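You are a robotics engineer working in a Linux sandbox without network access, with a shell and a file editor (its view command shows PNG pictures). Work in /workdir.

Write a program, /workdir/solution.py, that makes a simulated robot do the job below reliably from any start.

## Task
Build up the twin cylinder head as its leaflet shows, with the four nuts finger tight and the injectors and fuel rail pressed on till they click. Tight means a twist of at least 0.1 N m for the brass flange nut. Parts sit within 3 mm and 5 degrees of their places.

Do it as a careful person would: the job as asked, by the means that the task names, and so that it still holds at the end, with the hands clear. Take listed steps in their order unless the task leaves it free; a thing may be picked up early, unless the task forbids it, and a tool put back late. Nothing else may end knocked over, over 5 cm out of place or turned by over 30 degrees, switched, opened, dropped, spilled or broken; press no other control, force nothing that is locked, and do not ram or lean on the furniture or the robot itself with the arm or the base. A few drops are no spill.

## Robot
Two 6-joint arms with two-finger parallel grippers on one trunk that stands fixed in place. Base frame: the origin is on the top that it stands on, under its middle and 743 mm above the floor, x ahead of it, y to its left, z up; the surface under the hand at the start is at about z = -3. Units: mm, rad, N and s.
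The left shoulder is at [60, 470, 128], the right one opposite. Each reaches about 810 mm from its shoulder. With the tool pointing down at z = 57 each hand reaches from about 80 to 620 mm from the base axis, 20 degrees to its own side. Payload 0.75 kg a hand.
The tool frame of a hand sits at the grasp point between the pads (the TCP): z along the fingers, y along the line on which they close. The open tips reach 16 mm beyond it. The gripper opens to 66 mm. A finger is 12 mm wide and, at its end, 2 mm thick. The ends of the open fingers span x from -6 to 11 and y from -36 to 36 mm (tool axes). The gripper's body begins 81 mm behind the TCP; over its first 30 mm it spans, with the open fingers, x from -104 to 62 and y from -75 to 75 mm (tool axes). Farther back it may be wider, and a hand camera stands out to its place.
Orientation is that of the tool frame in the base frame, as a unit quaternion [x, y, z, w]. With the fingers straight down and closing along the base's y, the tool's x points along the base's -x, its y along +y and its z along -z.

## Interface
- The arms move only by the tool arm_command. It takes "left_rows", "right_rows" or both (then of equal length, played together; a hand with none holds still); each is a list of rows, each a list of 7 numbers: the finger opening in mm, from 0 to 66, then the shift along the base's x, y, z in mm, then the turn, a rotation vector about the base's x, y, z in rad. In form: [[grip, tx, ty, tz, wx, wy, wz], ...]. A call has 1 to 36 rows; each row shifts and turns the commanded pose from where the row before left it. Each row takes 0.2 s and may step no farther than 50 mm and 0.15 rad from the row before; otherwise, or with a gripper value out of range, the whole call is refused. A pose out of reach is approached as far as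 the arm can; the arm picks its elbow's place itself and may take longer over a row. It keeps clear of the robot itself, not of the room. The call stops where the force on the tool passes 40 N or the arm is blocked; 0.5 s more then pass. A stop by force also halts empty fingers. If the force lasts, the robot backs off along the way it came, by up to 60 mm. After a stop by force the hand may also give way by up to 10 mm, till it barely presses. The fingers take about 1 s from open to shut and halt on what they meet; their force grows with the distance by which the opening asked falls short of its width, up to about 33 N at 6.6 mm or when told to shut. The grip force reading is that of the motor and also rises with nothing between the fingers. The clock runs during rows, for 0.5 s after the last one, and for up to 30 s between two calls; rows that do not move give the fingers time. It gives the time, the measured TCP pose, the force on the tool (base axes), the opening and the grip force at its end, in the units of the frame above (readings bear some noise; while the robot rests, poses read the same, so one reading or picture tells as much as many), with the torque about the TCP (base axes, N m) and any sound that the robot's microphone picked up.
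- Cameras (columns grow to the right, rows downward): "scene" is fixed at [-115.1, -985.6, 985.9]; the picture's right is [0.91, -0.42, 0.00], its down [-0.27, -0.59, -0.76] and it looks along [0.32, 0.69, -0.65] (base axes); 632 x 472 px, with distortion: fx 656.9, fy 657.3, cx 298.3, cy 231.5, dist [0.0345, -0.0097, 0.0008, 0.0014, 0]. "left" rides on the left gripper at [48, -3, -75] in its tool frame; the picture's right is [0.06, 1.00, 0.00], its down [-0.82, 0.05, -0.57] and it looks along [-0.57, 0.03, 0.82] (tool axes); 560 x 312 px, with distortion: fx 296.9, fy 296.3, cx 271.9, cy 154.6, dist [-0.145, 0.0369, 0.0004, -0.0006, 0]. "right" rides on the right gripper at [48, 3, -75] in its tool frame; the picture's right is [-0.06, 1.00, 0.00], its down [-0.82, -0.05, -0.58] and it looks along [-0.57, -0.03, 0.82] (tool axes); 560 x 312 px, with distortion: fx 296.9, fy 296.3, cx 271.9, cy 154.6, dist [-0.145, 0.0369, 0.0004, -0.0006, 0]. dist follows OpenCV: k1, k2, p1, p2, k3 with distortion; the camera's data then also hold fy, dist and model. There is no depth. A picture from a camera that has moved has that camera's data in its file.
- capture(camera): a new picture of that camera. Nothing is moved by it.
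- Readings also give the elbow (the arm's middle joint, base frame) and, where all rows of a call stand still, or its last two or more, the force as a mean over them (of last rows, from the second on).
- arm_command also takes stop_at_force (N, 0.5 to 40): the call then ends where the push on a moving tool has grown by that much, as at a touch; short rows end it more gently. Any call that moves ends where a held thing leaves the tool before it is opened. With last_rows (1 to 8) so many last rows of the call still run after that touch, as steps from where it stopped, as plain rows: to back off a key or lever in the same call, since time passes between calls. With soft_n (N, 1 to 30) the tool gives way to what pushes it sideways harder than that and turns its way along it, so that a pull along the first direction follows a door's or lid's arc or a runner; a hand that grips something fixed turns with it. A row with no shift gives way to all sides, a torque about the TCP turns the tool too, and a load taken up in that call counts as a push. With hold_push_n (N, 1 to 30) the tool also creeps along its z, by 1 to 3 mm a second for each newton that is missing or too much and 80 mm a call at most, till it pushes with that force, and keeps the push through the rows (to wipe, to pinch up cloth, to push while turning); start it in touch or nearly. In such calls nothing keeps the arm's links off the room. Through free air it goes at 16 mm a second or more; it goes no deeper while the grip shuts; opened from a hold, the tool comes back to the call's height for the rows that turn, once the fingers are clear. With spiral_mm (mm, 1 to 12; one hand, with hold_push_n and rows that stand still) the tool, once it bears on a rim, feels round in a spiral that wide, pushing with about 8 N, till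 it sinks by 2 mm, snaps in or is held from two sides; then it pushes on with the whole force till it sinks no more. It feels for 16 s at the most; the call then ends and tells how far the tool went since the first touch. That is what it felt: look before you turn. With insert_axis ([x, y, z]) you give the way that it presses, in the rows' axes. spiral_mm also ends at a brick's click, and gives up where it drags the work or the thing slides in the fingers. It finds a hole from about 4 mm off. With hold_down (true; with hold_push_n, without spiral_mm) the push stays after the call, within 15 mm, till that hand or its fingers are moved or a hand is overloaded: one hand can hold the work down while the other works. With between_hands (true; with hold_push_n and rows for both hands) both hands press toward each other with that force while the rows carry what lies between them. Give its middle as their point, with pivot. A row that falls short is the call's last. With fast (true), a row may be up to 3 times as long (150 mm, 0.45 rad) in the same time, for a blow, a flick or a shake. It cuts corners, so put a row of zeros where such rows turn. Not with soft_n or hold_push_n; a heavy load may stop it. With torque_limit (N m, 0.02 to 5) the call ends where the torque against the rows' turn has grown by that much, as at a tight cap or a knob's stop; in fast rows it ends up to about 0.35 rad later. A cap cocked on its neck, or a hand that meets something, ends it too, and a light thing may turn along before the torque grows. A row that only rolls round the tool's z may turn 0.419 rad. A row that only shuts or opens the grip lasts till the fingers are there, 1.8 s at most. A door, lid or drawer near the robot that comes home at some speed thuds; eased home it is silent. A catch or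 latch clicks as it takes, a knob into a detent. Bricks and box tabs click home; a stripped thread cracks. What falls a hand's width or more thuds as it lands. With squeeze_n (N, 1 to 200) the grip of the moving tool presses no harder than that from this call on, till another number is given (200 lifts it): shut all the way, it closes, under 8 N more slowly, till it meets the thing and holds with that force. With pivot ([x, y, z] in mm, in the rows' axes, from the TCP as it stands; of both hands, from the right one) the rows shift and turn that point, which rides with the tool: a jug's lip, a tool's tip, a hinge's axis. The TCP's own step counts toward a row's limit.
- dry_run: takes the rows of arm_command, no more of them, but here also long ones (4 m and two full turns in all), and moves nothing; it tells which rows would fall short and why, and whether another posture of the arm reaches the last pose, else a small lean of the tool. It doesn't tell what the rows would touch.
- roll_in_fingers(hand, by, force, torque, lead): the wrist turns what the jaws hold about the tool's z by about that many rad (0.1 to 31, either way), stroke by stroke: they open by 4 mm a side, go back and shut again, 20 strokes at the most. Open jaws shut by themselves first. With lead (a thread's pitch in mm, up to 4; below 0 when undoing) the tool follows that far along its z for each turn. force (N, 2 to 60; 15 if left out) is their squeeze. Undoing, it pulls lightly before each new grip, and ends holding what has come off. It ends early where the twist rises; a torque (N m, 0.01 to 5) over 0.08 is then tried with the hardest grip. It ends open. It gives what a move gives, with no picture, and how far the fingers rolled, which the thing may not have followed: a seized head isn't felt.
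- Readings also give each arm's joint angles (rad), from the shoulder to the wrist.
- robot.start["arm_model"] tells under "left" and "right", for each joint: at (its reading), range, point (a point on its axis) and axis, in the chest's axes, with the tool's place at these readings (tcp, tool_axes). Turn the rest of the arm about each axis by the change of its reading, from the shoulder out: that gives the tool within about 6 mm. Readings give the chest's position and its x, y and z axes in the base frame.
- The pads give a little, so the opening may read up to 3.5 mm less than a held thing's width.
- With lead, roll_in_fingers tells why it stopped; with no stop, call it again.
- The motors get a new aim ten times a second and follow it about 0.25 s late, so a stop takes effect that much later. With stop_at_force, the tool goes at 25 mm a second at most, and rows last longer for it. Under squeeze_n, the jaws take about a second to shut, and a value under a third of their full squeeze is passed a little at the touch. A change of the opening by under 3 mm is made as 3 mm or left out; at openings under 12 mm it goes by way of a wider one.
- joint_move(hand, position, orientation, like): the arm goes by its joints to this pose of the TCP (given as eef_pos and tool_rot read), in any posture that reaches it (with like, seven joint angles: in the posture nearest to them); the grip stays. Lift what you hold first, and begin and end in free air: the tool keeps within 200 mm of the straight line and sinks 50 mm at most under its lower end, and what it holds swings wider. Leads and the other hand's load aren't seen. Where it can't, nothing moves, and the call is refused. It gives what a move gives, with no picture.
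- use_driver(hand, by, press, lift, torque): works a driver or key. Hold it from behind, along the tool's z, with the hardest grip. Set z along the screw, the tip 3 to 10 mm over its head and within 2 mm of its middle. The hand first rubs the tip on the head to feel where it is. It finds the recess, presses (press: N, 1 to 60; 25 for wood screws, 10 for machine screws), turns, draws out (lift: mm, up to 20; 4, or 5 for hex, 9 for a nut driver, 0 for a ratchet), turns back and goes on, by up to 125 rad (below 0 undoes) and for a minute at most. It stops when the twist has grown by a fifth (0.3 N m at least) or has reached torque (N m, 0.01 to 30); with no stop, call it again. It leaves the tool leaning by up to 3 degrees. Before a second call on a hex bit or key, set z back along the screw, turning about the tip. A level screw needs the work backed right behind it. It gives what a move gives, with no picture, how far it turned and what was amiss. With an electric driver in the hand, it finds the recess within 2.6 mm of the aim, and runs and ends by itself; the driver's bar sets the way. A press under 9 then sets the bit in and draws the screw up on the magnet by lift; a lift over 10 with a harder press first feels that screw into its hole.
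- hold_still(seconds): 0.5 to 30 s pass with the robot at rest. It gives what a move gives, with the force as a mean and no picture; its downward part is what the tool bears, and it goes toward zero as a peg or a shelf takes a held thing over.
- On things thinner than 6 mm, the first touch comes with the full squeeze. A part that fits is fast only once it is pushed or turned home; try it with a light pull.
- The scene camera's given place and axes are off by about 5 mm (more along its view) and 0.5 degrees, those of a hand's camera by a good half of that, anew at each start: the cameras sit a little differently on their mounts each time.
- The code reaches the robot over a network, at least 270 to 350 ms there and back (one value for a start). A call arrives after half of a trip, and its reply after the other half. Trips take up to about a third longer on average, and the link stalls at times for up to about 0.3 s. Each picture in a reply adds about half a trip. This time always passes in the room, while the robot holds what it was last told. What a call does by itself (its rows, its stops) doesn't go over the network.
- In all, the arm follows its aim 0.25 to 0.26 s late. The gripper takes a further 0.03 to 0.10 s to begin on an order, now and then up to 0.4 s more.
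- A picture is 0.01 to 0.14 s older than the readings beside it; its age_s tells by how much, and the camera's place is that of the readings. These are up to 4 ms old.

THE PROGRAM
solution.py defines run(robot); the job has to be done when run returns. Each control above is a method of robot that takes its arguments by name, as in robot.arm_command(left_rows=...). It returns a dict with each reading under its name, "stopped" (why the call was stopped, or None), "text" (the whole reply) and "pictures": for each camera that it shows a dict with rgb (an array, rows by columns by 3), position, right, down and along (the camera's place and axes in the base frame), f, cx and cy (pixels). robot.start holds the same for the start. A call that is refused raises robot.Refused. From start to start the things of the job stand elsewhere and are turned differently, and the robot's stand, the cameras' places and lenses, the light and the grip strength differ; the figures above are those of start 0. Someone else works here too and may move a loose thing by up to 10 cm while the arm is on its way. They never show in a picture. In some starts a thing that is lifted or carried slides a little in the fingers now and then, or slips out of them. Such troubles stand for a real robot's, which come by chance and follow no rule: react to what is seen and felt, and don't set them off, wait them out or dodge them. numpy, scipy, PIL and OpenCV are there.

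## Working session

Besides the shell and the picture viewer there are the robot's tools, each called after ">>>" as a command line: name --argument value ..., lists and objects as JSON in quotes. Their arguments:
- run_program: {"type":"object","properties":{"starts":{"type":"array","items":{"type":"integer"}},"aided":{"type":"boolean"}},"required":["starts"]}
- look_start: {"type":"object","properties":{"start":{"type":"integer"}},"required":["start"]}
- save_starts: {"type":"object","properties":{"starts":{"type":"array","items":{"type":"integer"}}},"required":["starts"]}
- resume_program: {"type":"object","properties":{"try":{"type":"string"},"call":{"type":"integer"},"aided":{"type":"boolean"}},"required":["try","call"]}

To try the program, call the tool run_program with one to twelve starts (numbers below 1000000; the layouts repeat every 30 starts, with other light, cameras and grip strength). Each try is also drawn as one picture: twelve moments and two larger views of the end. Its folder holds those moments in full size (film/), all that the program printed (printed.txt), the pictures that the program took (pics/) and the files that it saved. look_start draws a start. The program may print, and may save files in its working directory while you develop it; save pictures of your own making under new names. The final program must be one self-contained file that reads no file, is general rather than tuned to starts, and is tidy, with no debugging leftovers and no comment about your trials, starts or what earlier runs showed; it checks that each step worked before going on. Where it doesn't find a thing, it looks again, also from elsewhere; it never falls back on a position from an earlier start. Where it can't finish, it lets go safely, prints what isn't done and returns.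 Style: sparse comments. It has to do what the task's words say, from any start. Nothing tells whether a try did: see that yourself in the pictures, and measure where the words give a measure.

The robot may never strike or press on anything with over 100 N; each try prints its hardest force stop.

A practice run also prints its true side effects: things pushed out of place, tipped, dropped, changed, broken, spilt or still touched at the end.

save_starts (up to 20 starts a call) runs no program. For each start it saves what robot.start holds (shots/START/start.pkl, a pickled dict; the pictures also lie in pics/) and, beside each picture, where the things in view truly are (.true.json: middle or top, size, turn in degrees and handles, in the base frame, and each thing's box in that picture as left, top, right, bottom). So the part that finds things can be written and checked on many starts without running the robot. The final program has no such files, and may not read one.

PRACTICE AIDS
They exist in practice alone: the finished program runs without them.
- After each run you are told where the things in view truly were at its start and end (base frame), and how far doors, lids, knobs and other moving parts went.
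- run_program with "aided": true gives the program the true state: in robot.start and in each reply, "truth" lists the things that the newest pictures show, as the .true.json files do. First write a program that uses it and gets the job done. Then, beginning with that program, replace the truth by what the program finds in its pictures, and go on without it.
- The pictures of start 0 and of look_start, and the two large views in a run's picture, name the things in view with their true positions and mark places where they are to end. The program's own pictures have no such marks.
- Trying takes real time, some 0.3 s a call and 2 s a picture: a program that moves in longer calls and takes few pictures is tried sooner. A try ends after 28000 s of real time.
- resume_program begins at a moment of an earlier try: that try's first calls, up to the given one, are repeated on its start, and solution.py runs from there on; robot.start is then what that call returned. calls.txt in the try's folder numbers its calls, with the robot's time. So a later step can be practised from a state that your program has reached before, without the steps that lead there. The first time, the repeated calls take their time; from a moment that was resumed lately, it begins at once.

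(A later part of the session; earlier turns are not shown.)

View /workdir/v/a.jpg

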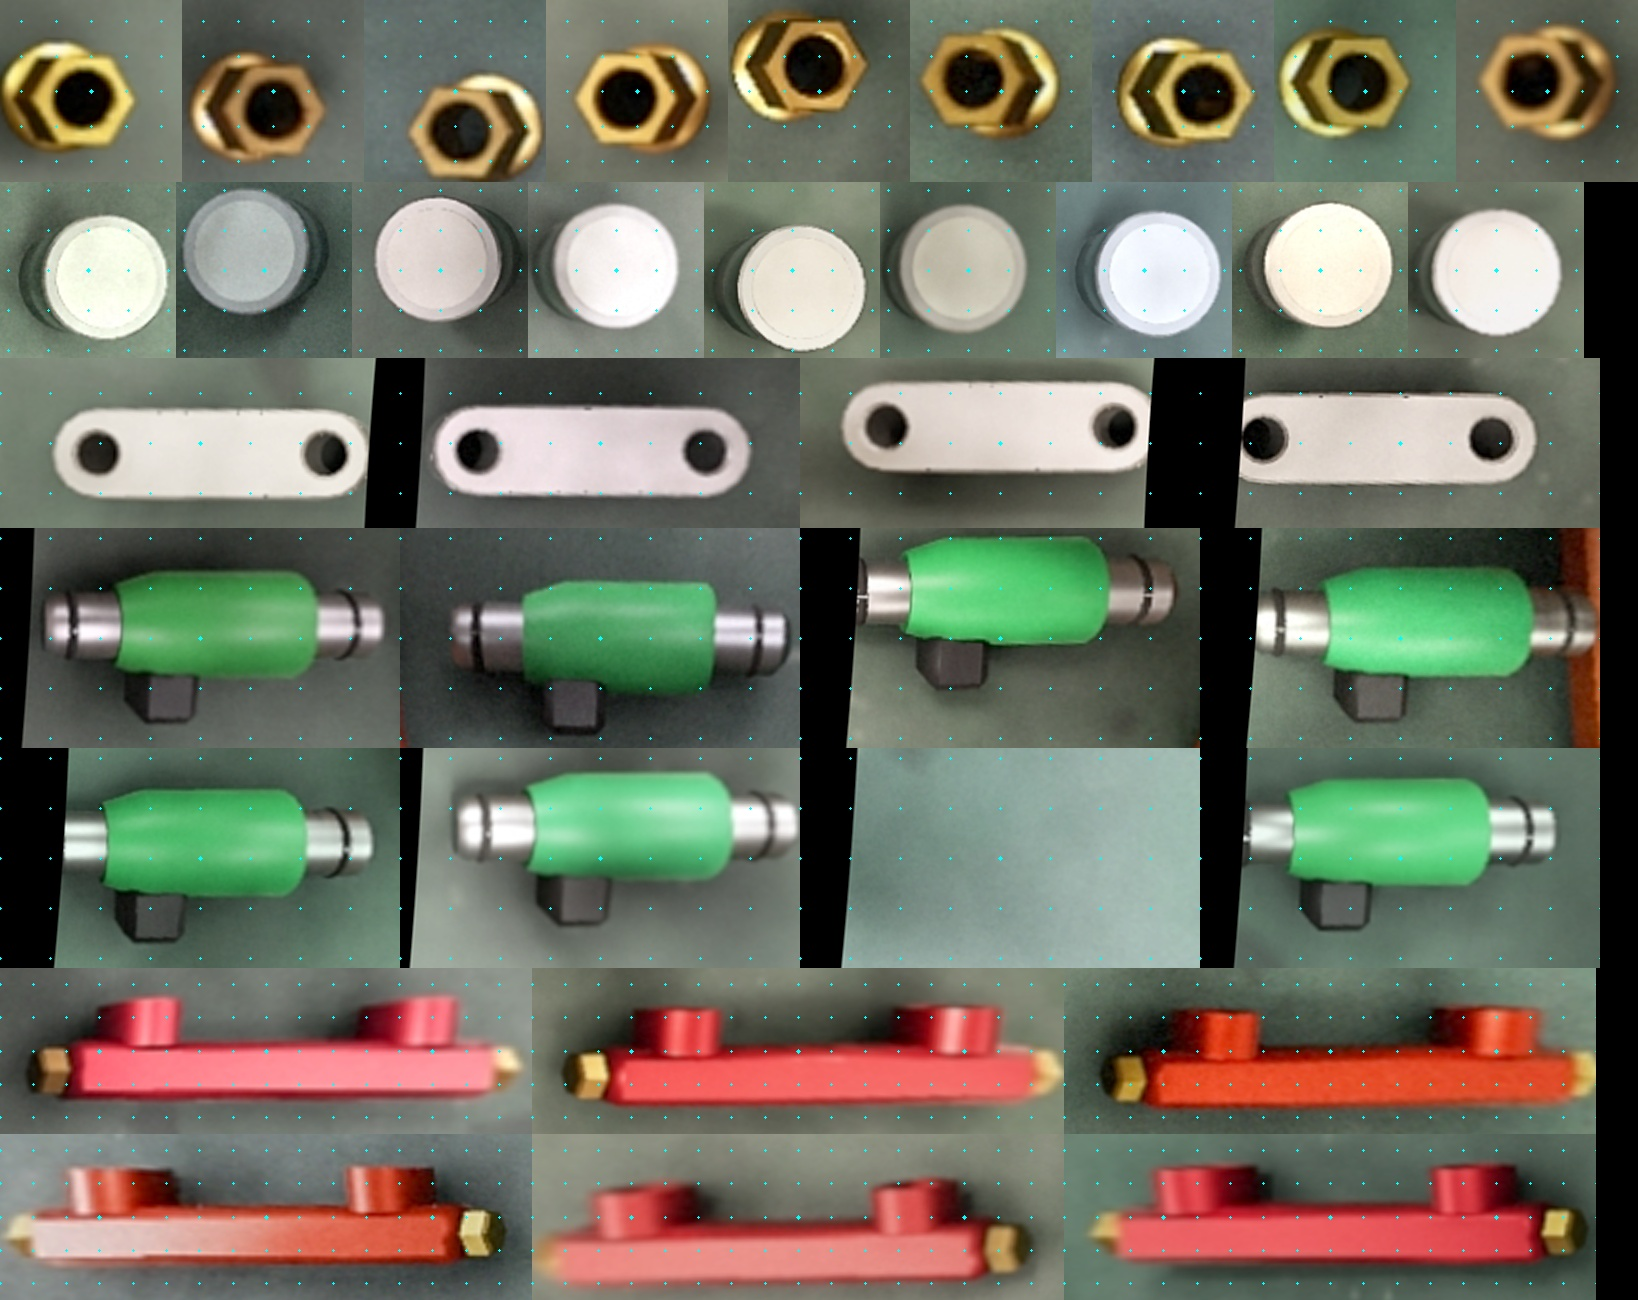

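```bash
cd /workdir && ls -la . src dev && cat src/a_geom.py
```

```text
.:
total 76
drwxr-xr-x 10 agent agent  4096 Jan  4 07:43 .
drwxr-xr-x 22 root  root   4096 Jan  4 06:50 ..
drwxr-xr-x  2 agent agent  4096 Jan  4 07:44 cache
drwxr-xr-x  3 agent agent  4096 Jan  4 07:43 dev
drwxr-xr-x  2 agent agent  4096 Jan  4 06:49 pics
drwxr-xr-x 40 agent agent  4096 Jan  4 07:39 runs
drwxr-xr-x 36 agent agent  4096 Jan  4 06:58 shots
-rw-r--r--  1 agent agent 31203 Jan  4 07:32 solution.py
drwxr-xr-x  2 agent agent  4096 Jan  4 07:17 src
drwxr-xr-x  3 agent agent  4096 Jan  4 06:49 start0
drwxr-xr-x  2 agent agent  4096 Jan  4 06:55 v

dev:
total 120
drwxr-xr-x  3 agent agent  4096 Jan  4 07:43 .
drwxr-xr-x 10 agent agent  4096 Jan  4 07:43 ..
drwxr-xr-x  2 agent agent  4096 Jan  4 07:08 __pycache__
-rw-r--r--  1 agent agent  5960 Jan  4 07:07 base.py
-rw-r--r--  1 agent agent   341 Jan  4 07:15 build.py
-rw-r--r--  1 agent agent   293 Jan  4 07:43 cache.py
-rw-r--r--  1 agent agent  2876 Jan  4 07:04 cal1.py
-rw-r--r--  1 agent agent  3012 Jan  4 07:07 cal2.py
-rw-r--r--  1 agent agent   364 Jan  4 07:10 crop.py
-rw-r--r--  1 agent agent  3467 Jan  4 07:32 e1.py
-rw-r--r--  1 agent agent   811 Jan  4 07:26 e2.py
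-rw-r--r--  1 agent agent  2221 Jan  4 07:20 fric.py
-rw-r--r--  1 agent agent   876 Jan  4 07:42 heads.py
-rw-r--r--  1 agent agent  2861 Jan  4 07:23 ikfit.py
-rw-r--r--  1 agent agent   629 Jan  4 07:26 lag.py
-rw-r--r--  1 agent agent   846 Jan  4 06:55 mont.py
-rw-r--r--  1 agent agent  2612 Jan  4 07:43 off.py
-rw-r--r--  1 agent agent  2139 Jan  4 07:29 setup1.py
-rw-r--r--  1 agent agent   314 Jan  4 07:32 show.py
-rw-r--r--  1 agent agent 26321 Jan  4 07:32 sol.py
-rw-r--r--  1 agent agent  1810 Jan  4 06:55 sv.py
-rw-r--r--  1 agent agent   393 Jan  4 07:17 truth.py
-rw-r--r--  1 agent agent  1411 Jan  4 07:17 wrap.py

src:
total 40
drwxr-xr-x  2 agent agent  4096 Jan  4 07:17 .
drwxr-xr-x 10 agent agent  4096 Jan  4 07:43 ..
-rw-r--r--  1 agent agent  7074 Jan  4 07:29 a_geom.py
-rw-r--r--  1 agent agent 13394 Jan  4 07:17 b_pic.py
-rw-r--r--  1 agent agent  5855 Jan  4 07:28 c_arm.py
"""Builds up the twin cylinder head: tappets, camshaft, caps, nuts, injectors and fuel rail."""
import itertools

import cv2
import numpy as np
from scipy import ndimage
from scipy.spatial.transform import Rotation

# ---------------------------------------------------------------- geometry

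EX, EY, EZ = np.eye(3)


def turn(axis, angle):
    """Pose turned about coordinate axis 0, 1 or 2."""
    T = np.eye(4)
    i, j = (axis + 1) % 3, (axis + 2) % 3
    T[i, i] = T[j, j] = np.cos(angle)
    T[j, i] = np.sin(angle)
    T[i, j] = -T[j, i]
    return T


def shift(x=0.0, y=0.0, z=0.0):
    T = np.eye(4)
    T[:3, 3] = x, y, z
    return T


def spin(rotvec):
    T = np.eye(4)
    T[:3, :3] = cv2.Rodrigues(np.asarray(rotvec, float))[0]
    return T


def inv(T):
    out = np.eye(4)
    out[:3, :3] = T[:3, :3].T
    out[:3, 3] = -T[:3, 3] @ T[:3, :3]
    return out


def apply(T, points):
    return np.asarray(points, float) @ T[:3, :3].T + T[:3, 3]


def norm(v):
    return np.linalg.norm(v, axis=-1)


def unit(v):
    return v / (np.linalg.norm(v, axis=-1, keepdims=True) + 1e-12)


def between(A, B):
    """Shift and rotation vector, in base axes, that lead from pose A to pose B."""
    return np.r_[B[:3, 3] - A[:3, 3], Rotation.from_matrix(B[:3, :3] @ A[:3, :3].T).as_rotvec()]


def moved(T, step):
    out = spin(step[3:]) @ T
    out[:3, 3] = T[:3, 3] + step[:3]
    return out


def ring(radius, count, z=0.0):
    a = np.arange(count) * 2 * np.pi / count
    return np.c_[radius * np.cos(a), radius * np.sin(a), np.full(count, z)]


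def grid(*axes):
    return np.stack(np.meshgrid(*axes, indexing="ij"), -1).reshape(-1, len(axes)).astype(float)


DOWN = turn(1, np.pi)

# ---------------------------------------------------------------- kinematics

SIDE = {"left": -1.0, "right": 1.0}
UPPER_ARM, ELBOW_OFFSET, FOREARM, HAND = 300.0, 59.55, 300.0, 199.8
JOINT_LOW = np.array([-2.0, -1.3, 0.45, -2.9, 0.25, -3.0])
JOINT_HIGH = np.array([2.0, 1.19, 2.75, 2.9, 2.16, 3.0])
JOINT_MID = np.array([0.8, 0.4, 1.1, 0.0, 1.6, 0.0])
TIP_X, TIP_Z, OPEN = 3.0, 16.0, 66.0


class Kinematics:
    """One arm: the model that its readings follow, and the true one as far as it is calibrated."""

    def __init__(self, hand, chest, mount):
        self.side = SIDE[hand]
        self.shoulder = np.array([60.0, -470.0 * self.side, chest[2]])
        self.mount = mount
        x, y, z = self.shoulder
        # kind (shift, turn, joint), axis, nominal value or joint number, spread of its error
        self.chain = [
            ("s", 0, x, 1.0), ("s", 1, y, 1.0), ("s", 2, z, 1.0), ("t", 0, 0, .004), ("t", 1, 0, .004),
            ("j", 2, 0, .04), ("t", 0, 0, .004),
            ("j", 1, 1, .015), ("s", 0, ELBOW_OFFSET, 0.5), ("s", 1, 0, 0.5), ("s", 2, UPPER_ARM, 0.7),
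            ("t", 0, 0, .003), ("t", 2, 0, .003),
            ("j", 1, 2, .015), ("t", 0, 0, .003), ("s", 2, FOREARM, 0.7),
            ("j", 2, 3, .04), ("t", 0, 0, .004),
            ("j", 1, 4, .04), ("t", 0, 0, .005), ("s", 0, 0, 0.3), ("s", 1, 0, 0.3), ("s", 2, HAND, 1.0),
            ("j", 2, 5, .04)]
        self.tool_at = len(self.chain)
        self.chain += [("s", a, 0, 2.0) for a in range(3)] + [("t", a, 0, .004) for a in range(3)]
        # After the chain's errors come each joint's gain error and its sag under gravity.
        self.spread = np.r_[[c[3] for c in self.chain], [.004] * 6, [1e-5, .006, .005, .001, .0015, 1e-5]]
        self.error = np.zeros(len(self.spread))
        self.joint_rows = [i for i, c in enumerate(self.chain) if c[0] == "j"]

    def frames(self, q):
        """Elbow, wrist and tool as the readings have them."""
        s = self.side
        elbow = shift(*self.shoulder) @ turn(2, s * q[0]) @ turn(1, q[1]) @ shift(ELBOW_OFFSET, 0, UPPER_ARM)
        wrist = elbow @ turn(1, q[2]) @ shift(z=FOREARM)
        return elbow, wrist, wrist @ turn(2, s * q[3]) @ turn(1, q[4]) @ turn(2, s * q[5]) @ shift(z=HAND)

    def read_pose(self, q):
        return self.frames(q)[2]

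    def read_joints(self, T):
        w = T[:3, 3] - HAND * T[:3, 2] - self.shoulder
        upper, crank = np.hypot(ELBOW_OFFSET, UPPER_ARM), np.arctan2(ELBOW_OFFSET, UPPER_ARM)
        c = np.clip((w @ w - upper ** 2 - FOREARM ** 2) / (2 * upper * FOREARM), -1, 1)
        bend, heading = np.arccos(c), np.arctan2(w[1], w[0])
        lift = np.arctan2(np.hypot(w[0], w[1]), w[2]) - np.arctan2(FOREARM * np.sin(bend), upper + FOREARM * c)
        M = (turn(2, heading) @ turn(1, lift + bend)).T @ T
        s = self.side
        return np.array([s * heading, lift - crank, bend + crank, s * np.arctan2(M[1, 2], M[0, 2]),
                         np.arccos(np.clip(M[2, 2], -1, 1)), s * np.arctan2(M[2, 1], -M[2, 0])])

    def loads(self, q):
        """Each joint's load under gravity, near 1 with the arm stretched out."""
        elbow, wrist, tool = self.frames(np.r_[0, q[1:]])
        e, w = elbow[0, 3] - self.shoulder[0], wrist[0, 3] - self.shoulder[0]
        g = w + 100 * tool[0, 2]
        pull = np.array([-tool[1, 2], tool[0, 2], 0])
        return np.array([0, (g + .6 * w + .9 * e) / 900, (g + .6 * w - 1.6 * e) / 480, self.side * wrist[:3, 2] @ pull,
                         (wrist @ turn(2, self.side * q[3]))[:3, 1] @ pull, 0])

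    def true_poses(self, q, twists=False):
        """True tool and camera; on request also how the camera moves with each error."""
        n, load = len(self.chain), self.loads(q)
        true_q = q + self.error[n:n + 6] * (q - JOINT_MID) + self.error[n + 6:] * load
        T, ways, origins = np.eye(4), np.zeros((n, 3)), np.zeros((n, 3))
        for i, (kind, axis, value, _) in enumerate(self.chain):
            if i == self.tool_at:
                tool, T = T, T @ shift(*self.mount[:3, 3])
            sign = self.side if kind == "j" and axis == 2 else 1.0
            amount = sign * ((true_q[value] if kind == "j" else value) + self.error[i])
            ways[i], origins[i] = sign * T[:3, axis], T[:3, 3]
            T = shift(*(amount * ways[i])) @ T if kind == "s" else T @ turn(axis, amount)
        camera = T @ shift(*-self.mount[:3, 3]) @ self.mount
        if not twists:
            return tool, camera
        slides = np.array([[c[0] == "s"] for c in self.chain])
        tw = np.where(slides, np.c_[ways, 0 * ways], np.c_[np.cross(origins, ways), ways])
        joints = tw[self.joint_rows]
        return tool, camera, np.vstack([tw, joints * (q - JOINT_MID)[:, None], joints * load[:, None]])

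    def true_pose(self, q):
        return self.true_poses(q)[0]

    def solve(self, T, rounds=4):
        """Joint readings at which the tool truly has pose T, or None."""
        aim = T
        for _ in range(rounds):
            q = self.read_joints(aim)
            aim = T @ inv(self.true_pose(q)) @ self.read_pose(q)
        q = self.read_joints(aim)
        return q if np.all(q > JOINT_LOW) and np.all(q < JOINT_HIGH) else None

    def jacobian(self, q):
        here = self.read_pose(q)
        return np.array([between(here, self.read_pose(q + 1e-5 * e)) for e in np.eye(6)]).T / 1e-5
```

```bash
cd /workdir && cat src/b_pic.py src/c_arm.py
```

```text
# ---------------------------------------------------------------- pictures

def camera_pose(data):
    T = shift(*data["position"])
    T[:3, :3] = Rotation.from_matrix(np.array([data["right"], data["down"], data["along"]]).T).as_matrix()
    return T


def finger_sections(gap):
    """Corners of one finger (on the +y side) in sections from its tip to its root."""
    sections = [(TIP_Z, -2.5, 8.5, 0.0, 1.0), (-20, -13, 19, 1.5, 13), (-48, -23, 27, 3, 22),
                (-58, -26, 33, 4, 25), (-68, -28, 35, 5, 25), (-80, -25, 25, 5, 25)]
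    return np.array([grid([x0, x1], [gap / 2 + y0, gap / 2 + y1], [z]) for z, x0, x1, y0, y1 in sections])


def sample(image, uv):
    flat = np.asarray(uv, np.float32).reshape(-1, 1, 2)
    parts = [cv2.remap(image, flat[i:i + 30000], None, cv2.INTER_LINEAR) for i in range(0, len(flat), 30000)]
    return np.concatenate(parts).reshape(np.shape(uv)[:-1] + image.shape[2:])


class Picture:
    def __init__(self, data, kin=None, gap=OPEN):
        self.rgb = np.asarray(data["rgb"], np.uint8)
        self.focal = np.array([data["f"], data.get("fy", data["f"])])
        self.centre = np.array([data["cx"], data["cy"]])
        self.dist = np.array(data.get("dist", np.zeros(5)), float)
        self.kin, self.gap = kin, gap
        self.camera, self.tool = camera_pose(data), None
        self.marks = []
        self.smooth = cv2.GaussianBlur(self.rgb.astype(np.float32), (0, 0), 0.7)
        self.grey = self.smooth.mean(2)
        self.clear = np.ones(self.grey.shape, np.float32)
        if kin:
            self.q = kin.read_joints(self.camera @ inv(kin.mount))
            self.slack = np.zeros(6)
            self.update()
            self.mask_fingers()

    def update(self):
        self.tool, self.camera = self.kin.true_poses(self.q + self.slack)

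    def mask_fingers(self):
        self.clear[:] = 1
        corners = finger_sections(self.gap)[:5]
        fine = np.concatenate([np.linspace(a, b, 4) for a, b in zip(corners, corners[1:])])
        for side in (1, -1):
            uv = self.project(apply(self.tool, fine * [1, side, 1]))
            for a, b in zip(uv, uv[1:]):
                cv2.fillConvexPoly(self.clear, cv2.convexHull(np.vstack([a, b]).round().astype(np.int32)), 0)
        self.clear = cv2.erode(self.clear, np.ones((3, 3)))

    @property
    def eye(self):
        return self.camera[:3, 3]

    def pixels(self, local):
        x = local[..., :2] / np.maximum(local[..., 2:], 1e-3)
        r2 = np.minimum((x * x).sum(-1, keepdims=True), 2.5)
        k1, k2, p1, p2, k3 = self.dist
        skew = np.array([p2, p1])
        x = np.clip(x, -9, 9)
        x = x * (1 + r2 * (k1 + r2 * (k2 + r2 * k3)) + 2 * (x @ skew)[..., None]) + r2 * skew
        return x * self.focal + self.centre

    def project(self, points):
        return self.pixels((points - self.eye) @ self.camera[:3, :3])

    def rays(self, uv):
        x = ((np.asarray(uv, float) - self.centre) / self.focal).reshape(-1, 1, 2)
        x = cv2.undistortPointsIter(x, np.eye(3), self.dist, None, None, (cv2.TERM_CRITERIA_COUNT, 12, 0))[:, 0]
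        return (np.c_[x, np.ones(len(x))] @ self.camera[:3, :3].T).reshape(np.shape(uv)[:-1] + (3,))

    def hit(self, uv, z):
        """Where the rays through these pixels meet the level z."""
        rays = self.rays(uv)
        return self.eye + rays * (z - self.eye[2]) / np.minimum(rays[..., 2:], -1e-3)

    def sees(self, points):
        return sample(self.clear, self.project(points)) > 0.99

    def dark_spots(self):
        """Pixel outlines of the round dark spots on light ground."""
        ground = cv2.morphologyEx(self.grey, cv2.MORPH_CLOSE, cv2.getStructuringElement(cv2.MORPH_ELLIPSE, (31, 31)))
        dark = ((self.grey < 0.62 * ground) & (ground > 50)).astype(np.uint8)
        spots = []
        for outline in cv2.findContours(dark, cv2.RETR_LIST, cv2.CHAIN_APPROX_NONE)[0]:
            area = cv2.contourArea(outline)
            if len(outline) >= 8 and 6 < area < 900:
                _, (a, b), _ = cv2.fitEllipse(outline)
                if area > 0.85 * np.pi * a * b / 4 and b < 3 * a:
                    spots.append(outline[:, 0].astype(float))
        return spots

    def hole_centre(self, T, radius, start=None):
        """Exact pixel of a dark disc's middle that should lie at pose T, or None if it isn't wholly seen."""
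        middle = self.project(T[:3, 3])
        circle = ring(1, 24)
        spokes = self.project(apply(T, circle * radius)) - middle
        if norm(spokes).min() < 1.8:
            return None
        uv = middle if start is None else start
        reach = np.linspace(0.45, 1.55, 34)
        basis = circle + EZ
        for _ in range(4):
            at = uv + spokes[:, None] * reach[:, None]
            values = sample(self.grey, at)
            rise = np.maximum(np.gradient(values, axis=1), 0) ** 3 + 1e-9
            edge = rise @ reach / rise.sum(1)
            fit = np.linalg.lstsq(basis, edge, rcond=None)[0]
            uv = uv + fit[0] * (spokes[0] - spokes[12]) / 2 + fit[1] * (spokes[6] - spokes[18]) / 2
        whole = sample(self.clear, at).min() > 0.99 and np.all(values[:, 0] < 0.8 * values[:, -1])
        return uv if whole and np.std(edge - basis @ fit) < 0.05 and abs(fit[2] - 1) < 0.17 else None


def finger_tips(pictures):
    """Pixels of the two open fingertips, from pictures with different things behind them."""
    first = pictures[0]
    light = np.log(np.percentile([p.grey for p in pictures], 60, axis=0).astype(np.float32) + 10)
    tips = []
    for side in (1, -1):
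        y = side * OPEN / 2
        tip = np.array([TIP_X, y, TIP_Z])
        corners = tip + [[-10.3, side * 0.7, -16], [-5.15, 0, 0], [5.15, 0, 0], [9.3, side * 5.6, -16]]
        uv = first.project(apply(first.tool, corners))
        points = np.vstack([np.linspace(a, b, 12)[1:-1] for a, b in zip(uv, uv[1:])])
        normals = np.repeat(unit(np.diff(uv, axis=0))[:, ::-1] * [1, -1], 10, axis=0)
        normals *= np.sign(((points - uv.mean(0)) * normals).sum(1))[:, None]
        offset = np.zeros(2)
        for span, step, depth in ((26, 1.0, 2.0), (1.5, 0.1, 0.7)):
            tries = offset + grid(*[np.arange(-span, span + step / 2, step)] * 2)
            at = points + tries[:, None]
            image = light if step == 1.0 else np.exp(light)
            contrast = sample(image, at + depth * normals) - sample(image, at - depth * normals)
            offset = tries[np.sqrt(np.maximum(contrast, 0)).sum(1).argmax()]
        tips.append((tip, first.project(apply(first.tool, tip)) + offset))
    return tips


# ---------------------------------------------------------------- the head, and calibration on it
# Lengths of the head and its parts are for size 1 and are multiplied by the size seen.
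# Head frame: origin in the middle of the deck, x away from the manifold, y toward the gear.

MARKS = np.vstack([grid([-37, 37], [-68, 0, 68], [0]), grid([-75], [-40, 40], [-35.7])])
MARK_RADII = np.array([4.55] * 6 + [7.3] * 2)
DECK_HEIGHT = 80.0


class Head:
    """The head's pose and size, found together with the errors of both arms."""

    def __init__(self):
        self.state = None  # x, y, z, yaw, size
        self.pictures = []
        self.tips = {}

    @property
    def size(self):
        return self.state[4]

    @property
    def pose(self):
        return shift(*self.state[:3]) @ turn(2, self.state[3])

    @property
    def bench(self):
        return self.state[2] - DECK_HEIGHT * self.size

    def at(self, x=0.0, y=0.0, z=0.0):
        return self.pose @ shift(*(self.size * np.array([x, y, z])))

    def match(self, picture):
        """Look for the pattern of the deck's holes anywhere in a picture: (rough state, mark pixels)."""
        found = []
        for outline in picture.dark_spots():
            flat = picture.hit(outline, DECK_HEIGHT - 5)
            width = np.sqrt(cv2.contourArea(flat[:, :2].astype(np.float32)) / np.pi)
            if 2.3 < width < 8 and norm(flat[0] - picture.eye) < 600:
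                found.append(outline.mean(0))
        if len(found) < 5:
            return None
        found = np.array(found)
        seen = np.array([picture.hit(found, DECK_HEIGHT - 5 + z)[:, :2] @ [1, 1j] for z in MARKS[:, 2]])
        model = MARKS[:, :2] @ [1, 1j]
        best = (0, None, None, None)
        for i, k in itertools.combinations(range(6), 2):
            factor = (seen[0][:, None] - seen[0]) / (model[i] - model[k])
            for a, b in np.argwhere((np.abs(np.abs(factor) - 1) < 0.2) & (np.abs(np.angle(factor)) < 0.7)):
                origin = seen[0, a] - factor[a, b] * model[i]
                if self.state is not None and abs(origin - self.state[:2] @ [1, 1j]) > 34:
                    continue
                miss = np.abs((origin + factor[a, b] * model)[:, None] - seen)
                score = np.maximum(0, 1 - (miss.min(1) / 6) ** 2).sum()
                if score > best[0]:
                    best = (score, origin, factor[a, b], miss)
        score, origin, factor, miss = best
        if score < (5.2 if self.state is None else 4.2):
            return None
        state = np.array([origin.real, origin.imag, DECK_HEIGHT - 5, np.angle(factor), abs(factor)])
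        return state, {m: found[miss[m].argmin()] for m in range(len(MARKS)) if miss[m].min() < 6}

    def observe(self, picture, search=False):
        """Measure the marks in a picture; without search only where they are expected."""
        state, starts = self.state, dict.fromkeys(range(len(MARKS)))
        if search:
            state, starts = self.match(picture) or (state, {})
        marks = []
        for m, start in starts.items():
            T = shift(*state[:3]) @ turn(2, state[3]) @ shift(*(MARKS[m] * state[4]))
            uv = picture.hole_centre(T, MARK_RADII[m] * state[4], start)
            if uv is not None:
                marks.append((m, uv))
        if len(marks) < (4 if search else 1):
            return False
        picture.marks = marks
        if self.state is None:
            self.state = state
        if picture not in self.pictures:
            self.pictures.append(picture)
        return True

    def linearise(self, picture):
        """Pixel misses of a picture's marks, and how they change with the head's state and the arm's errors."""
        _, camera, twists = picture.kin.true_poses(picture.q, True)
        points = apply(self.pose, MARKS[[m for m, _ in picture.marks]] * self.size)
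        local = apply(inv(camera), points)
        uv = picture.pixels(local)
        slope = np.stack([picture.pixels(local + 1e-3 * row) - uv for row in camera[:3, :3]], -1) / 1e-3
        offsets = points - self.state[:3]
        by_head = np.stack(np.broadcast_arrays(EX, EY, EZ, np.cross(EZ, offsets), offsets / self.size), -1)
        by_arm = -(twists[:, :3] + np.cross(twists[:, 3:], points[:, None])).transpose(0, 2, 1)
        miss = np.array([seen for _, seen in picture.marks]) - uv
        return miss.ravel(), (slope @ by_head).reshape(-1, 5), (slope @ by_arm).reshape(-1, len(twists))

    def adjust(self, rounds=2):
        """Bundle adjustment over all pictures of the head."""
        kins = list(self.tips)
        n = len(kins[0].spread)
        spread = np.concatenate([[200, 200, 10, 1, 0.1]] + [k.spread for k in kins])
        for left in range(rounds - 1, -1, -1):
            value = np.concatenate([[0, 0, self.bench + 5, 0, self.size - 1]] + [k.error for k in kins])
            normal, pull = np.diag(spread ** -2.0), -value / spread ** 2
            for picture in self.pictures:
                miss, by_head, by_arm = self.linearise(picture)
                cols = np.r_[0:5, 5 + n * kins.index(picture.kin) + np.arange(n)]
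                joints = by_arm[:, picture.kin.joint_rows] * 6e-4  # the encoders' steps
                rest = miss
                for _ in range(2):
                    noise = 0.04 + np.repeat(norm(rest.reshape(-1, 2)) ** 2, 2) * 0.2 / 9 ** left
                    weight = np.linalg.inv(np.diag(noise) + joints @ joints.T)
                    rest = noise * (weight @ miss)
                picture.slack = np.clip(6e-4 * joints.T @ weight @ miss, -.002, .002)
                J = np.c_[by_head, by_arm]
                normal[np.ix_(cols, cols)] += J.T @ weight @ J
                pull[cols] += J.T @ weight @ miss
            for number, kin in enumerate(kins):
                picture, tips = self.tips[kin]
                tool, camera, twists = kin.true_poses(picture.q, True)
                cols = kin.tool_at + np.arange(6)
                for tip, seen in tips:
                    point = apply(tool, tip)
                    uv = picture.pixels(apply(inv(camera), point))
                    drift = twists[cols, :3] + np.cross(twists[cols, 3:], point)
                    J = (picture.pixels(apply(inv(camera), point - 1e-5 * drift)) - uv).T / 1e-5
                    at = 5 + n * number + cols
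                    normal[np.ix_(at, at)] += J.T @ J / 0.3 ** 2
                    pull[at] += J.T @ (seen - uv) / 0.3 ** 2
            step = spread * np.linalg.solve(normal * np.outer(spread, spread), pull * spread)
            self.state = self.state + step[:5]
            for number, kin in enumerate(kins):
                kin.error = kin.error + step[5 + n * number:][:n]
        for picture in self.pictures:
            picture.update()


# ---------------------------------------------------------------- moving an arm

JOINT_STIFFNESS = np.array([43, 265, 227, 10, 37, 10]) * 1e3  # N mm per rad
JOINT_SAG = np.array([0, 25, 4, 10, 4, 0]) * 1e-3
ENCODER_STEP = 1.53e-3


class Setback(Exception):
    """A step didn't work."""


class Arm:
    def __init__(self, robot, hand):
        self.robot, self.hand = robot, hand
        start = robot.start
        tool = shift(*start[hand + "_eef_pos"])
        tool[:3, :3] = Rotation.from_quat(start[hand + "_tool_rot"]).as_matrix()
        self.kin = Kinematics(hand, start["chest position"], inv(tool) @ camera_pose(start["pictures"][hand]))
        self.note(start)
        self.aim = self.q.copy()  # where the joints would rest without friction
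        self.grip = OPEN

    def note(self, reply):
        self.q = np.delete(reply[self.hand + "_joint angles"], 2)
        self.gap = reply[self.hand + "_finger_gap"]
        self.reply = reply
        return reply

    @property
    def pose(self):
        return self.kin.true_pose(self.q)

    def friction(self, q):
        """How far each joint trails its aim."""
        return np.array([1.4, 7.5 + 10.5 * self.kin.loads(q)[1], 7, 1.3, 3, 1.3]) * 1e-3

    def command(self, aim):
        return self.kin.read_pose(aim - JOINT_SAG * self.kin.loads(aim))

    def send(self, aims, grip=None, **options):
        """Play these aims of the motors, one a row."""
        self.grip = self.grip if grip is None else float(np.clip(grip, 0, OPEN))
        rows, last = [], self.command(self.aim)
        for aim in aims:
            pose = self.command(aim)
            step = between(last, pose)
            pieces = int(max(norm(step[:3]) / 49, norm(step[3:]) / 0.148)) + 1
            rows += [[self.grip, *(step / pieces).tolist()]] * pieces
            last = pose
        for i in range(0, len(rows), 36):
            reply = self.note(self.robot.arm_command(**{self.hand + "_rows": rows[i:i + 36]}, **options))
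            if reply["stopped"]:
                self.aim = self.q + JOINT_SAG * self.kin.loads(self.q)
                return reply
        self.aim = aims[-1].copy()
        return reply

    def follow(self, path, grip=None, free=True, **options):
        """Go through these joint readings, leading each joint by its friction."""
        aims, at, way = [], self.q.copy(), np.zeros(6)
        turned = self.q.copy()
        for q in path:
            moves = np.abs(q - at) > 0.6 * ENCODER_STEP
            turned = np.where(moves & (np.sign(q - at) != way), at, turned)
            way = np.where(moves, np.sign(q - at), way)
            if not aims and len(path) > 1:
                aims.append(np.where(way, at + way * self.friction(at), self.aim))
            at = np.where(moves | (np.sign(q - at) == way), q, at)
            aims.append(np.where(way, at + way * self.friction(q), self.aim))
        reply = self.send(aims, grip, **options)
        if free and not reply["stopped"]:
            slid = way * (self.q - turned) > 1.5 * ENCODER_STEP
            slid |= way * (self.aim - self.q) > self.friction(self.q)
            surprise = slid * (self.q + way * self.friction(self.q) - self.aim)
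            self.aim += surprise * (0.55 if norm(self.kin.jacobian(self.q)[:3] @ surprise) < 2.5 else 0.9)
        return reply

    def line(self, goal, stride=30.0, start=None):
        """Joint readings along a straight line to a true pose, or None where it leaves the reach."""
        start = self.pose if start is None else start
        step = between(start, goal)
        count = int(max(norm(step[:3]), 300 * norm(step[3:])) / stride) + 1
        path = [self.kin.solve(moved(start, step * (i + 1) / count)) for i in range(count)]
        return None if any(q is None for q in path) else path

    def swing(self, goal, start=None, pace=1.0):
        """Joint readings along an even turn of all joints."""
        start = self.q if start is None else start
        poses = [self.kin.read_pose(q) for q in np.linspace(start, goal, 5)]
        steps = np.array([between(a, b) for a, b in zip(poses, poses[1:])])
        count = int(4 * max(norm(steps[:, :3]).max() / 44, norm(steps[:, 3:]).max() / 0.14) / pace) + 1
        shares = np.r_[np.arange(1, count), count - 0.25, count, count] / count
        return [start + share * (goal - start) for share in shares]

    def settle(self, goal, within=0.6, level=1.0):
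        """Creep up to a true pose in free air."""
        q = self.kin.solve(goal)
        for attempt in range(5):
            miss = between(self.pose, goal) / (1 + 0.12 * attempt)
            if q is None or (norm(miss[:2]) < within and abs(miss[2]) < level and norm(miss[3:]) < 0.015):
                break
            self.follow([q])

    def set_grip(self, grip, **options):
        return self.send([self.aim], grip, **options)

    def look(self):
        return Picture(self.robot.capture(camera=self.hand)["pictures"][self.hand], self.kin, self.gap)

    def posture(self, point, roll=0.0, lean=0.0, sway=0.0):
        """Tool pointing down at a point, leaned away from the shoulder and sideways, and rolled."""
        way = point[:2] - self.kin.shoulder[:2]
        return (shift(*point) @ turn(2, np.arctan2(way[1], way[0])) @ turn(1, -lean) @ turn(0, sway) @ DOWN
                @ turn(2, self.kin.side * roll))

    def around(self, heading, reach, z):
        """A point by its place round the shoulder; headings count toward the other arm."""
        return np.r_[self.kin.shoulder[:2] + reach * np.array([np.cos(heading), self.kin.side * np.sin(heading)]), z]

    def view(self, posture, distance, slant=0.36):
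        """Draw a posture back till its point lies in the clear part of the hand's picture."""
        return posture @ shift(*-(self.kin.mount[:3, 3] + distance * np.array([-np.sin(slant), 0, np.cos(slant)])))
```

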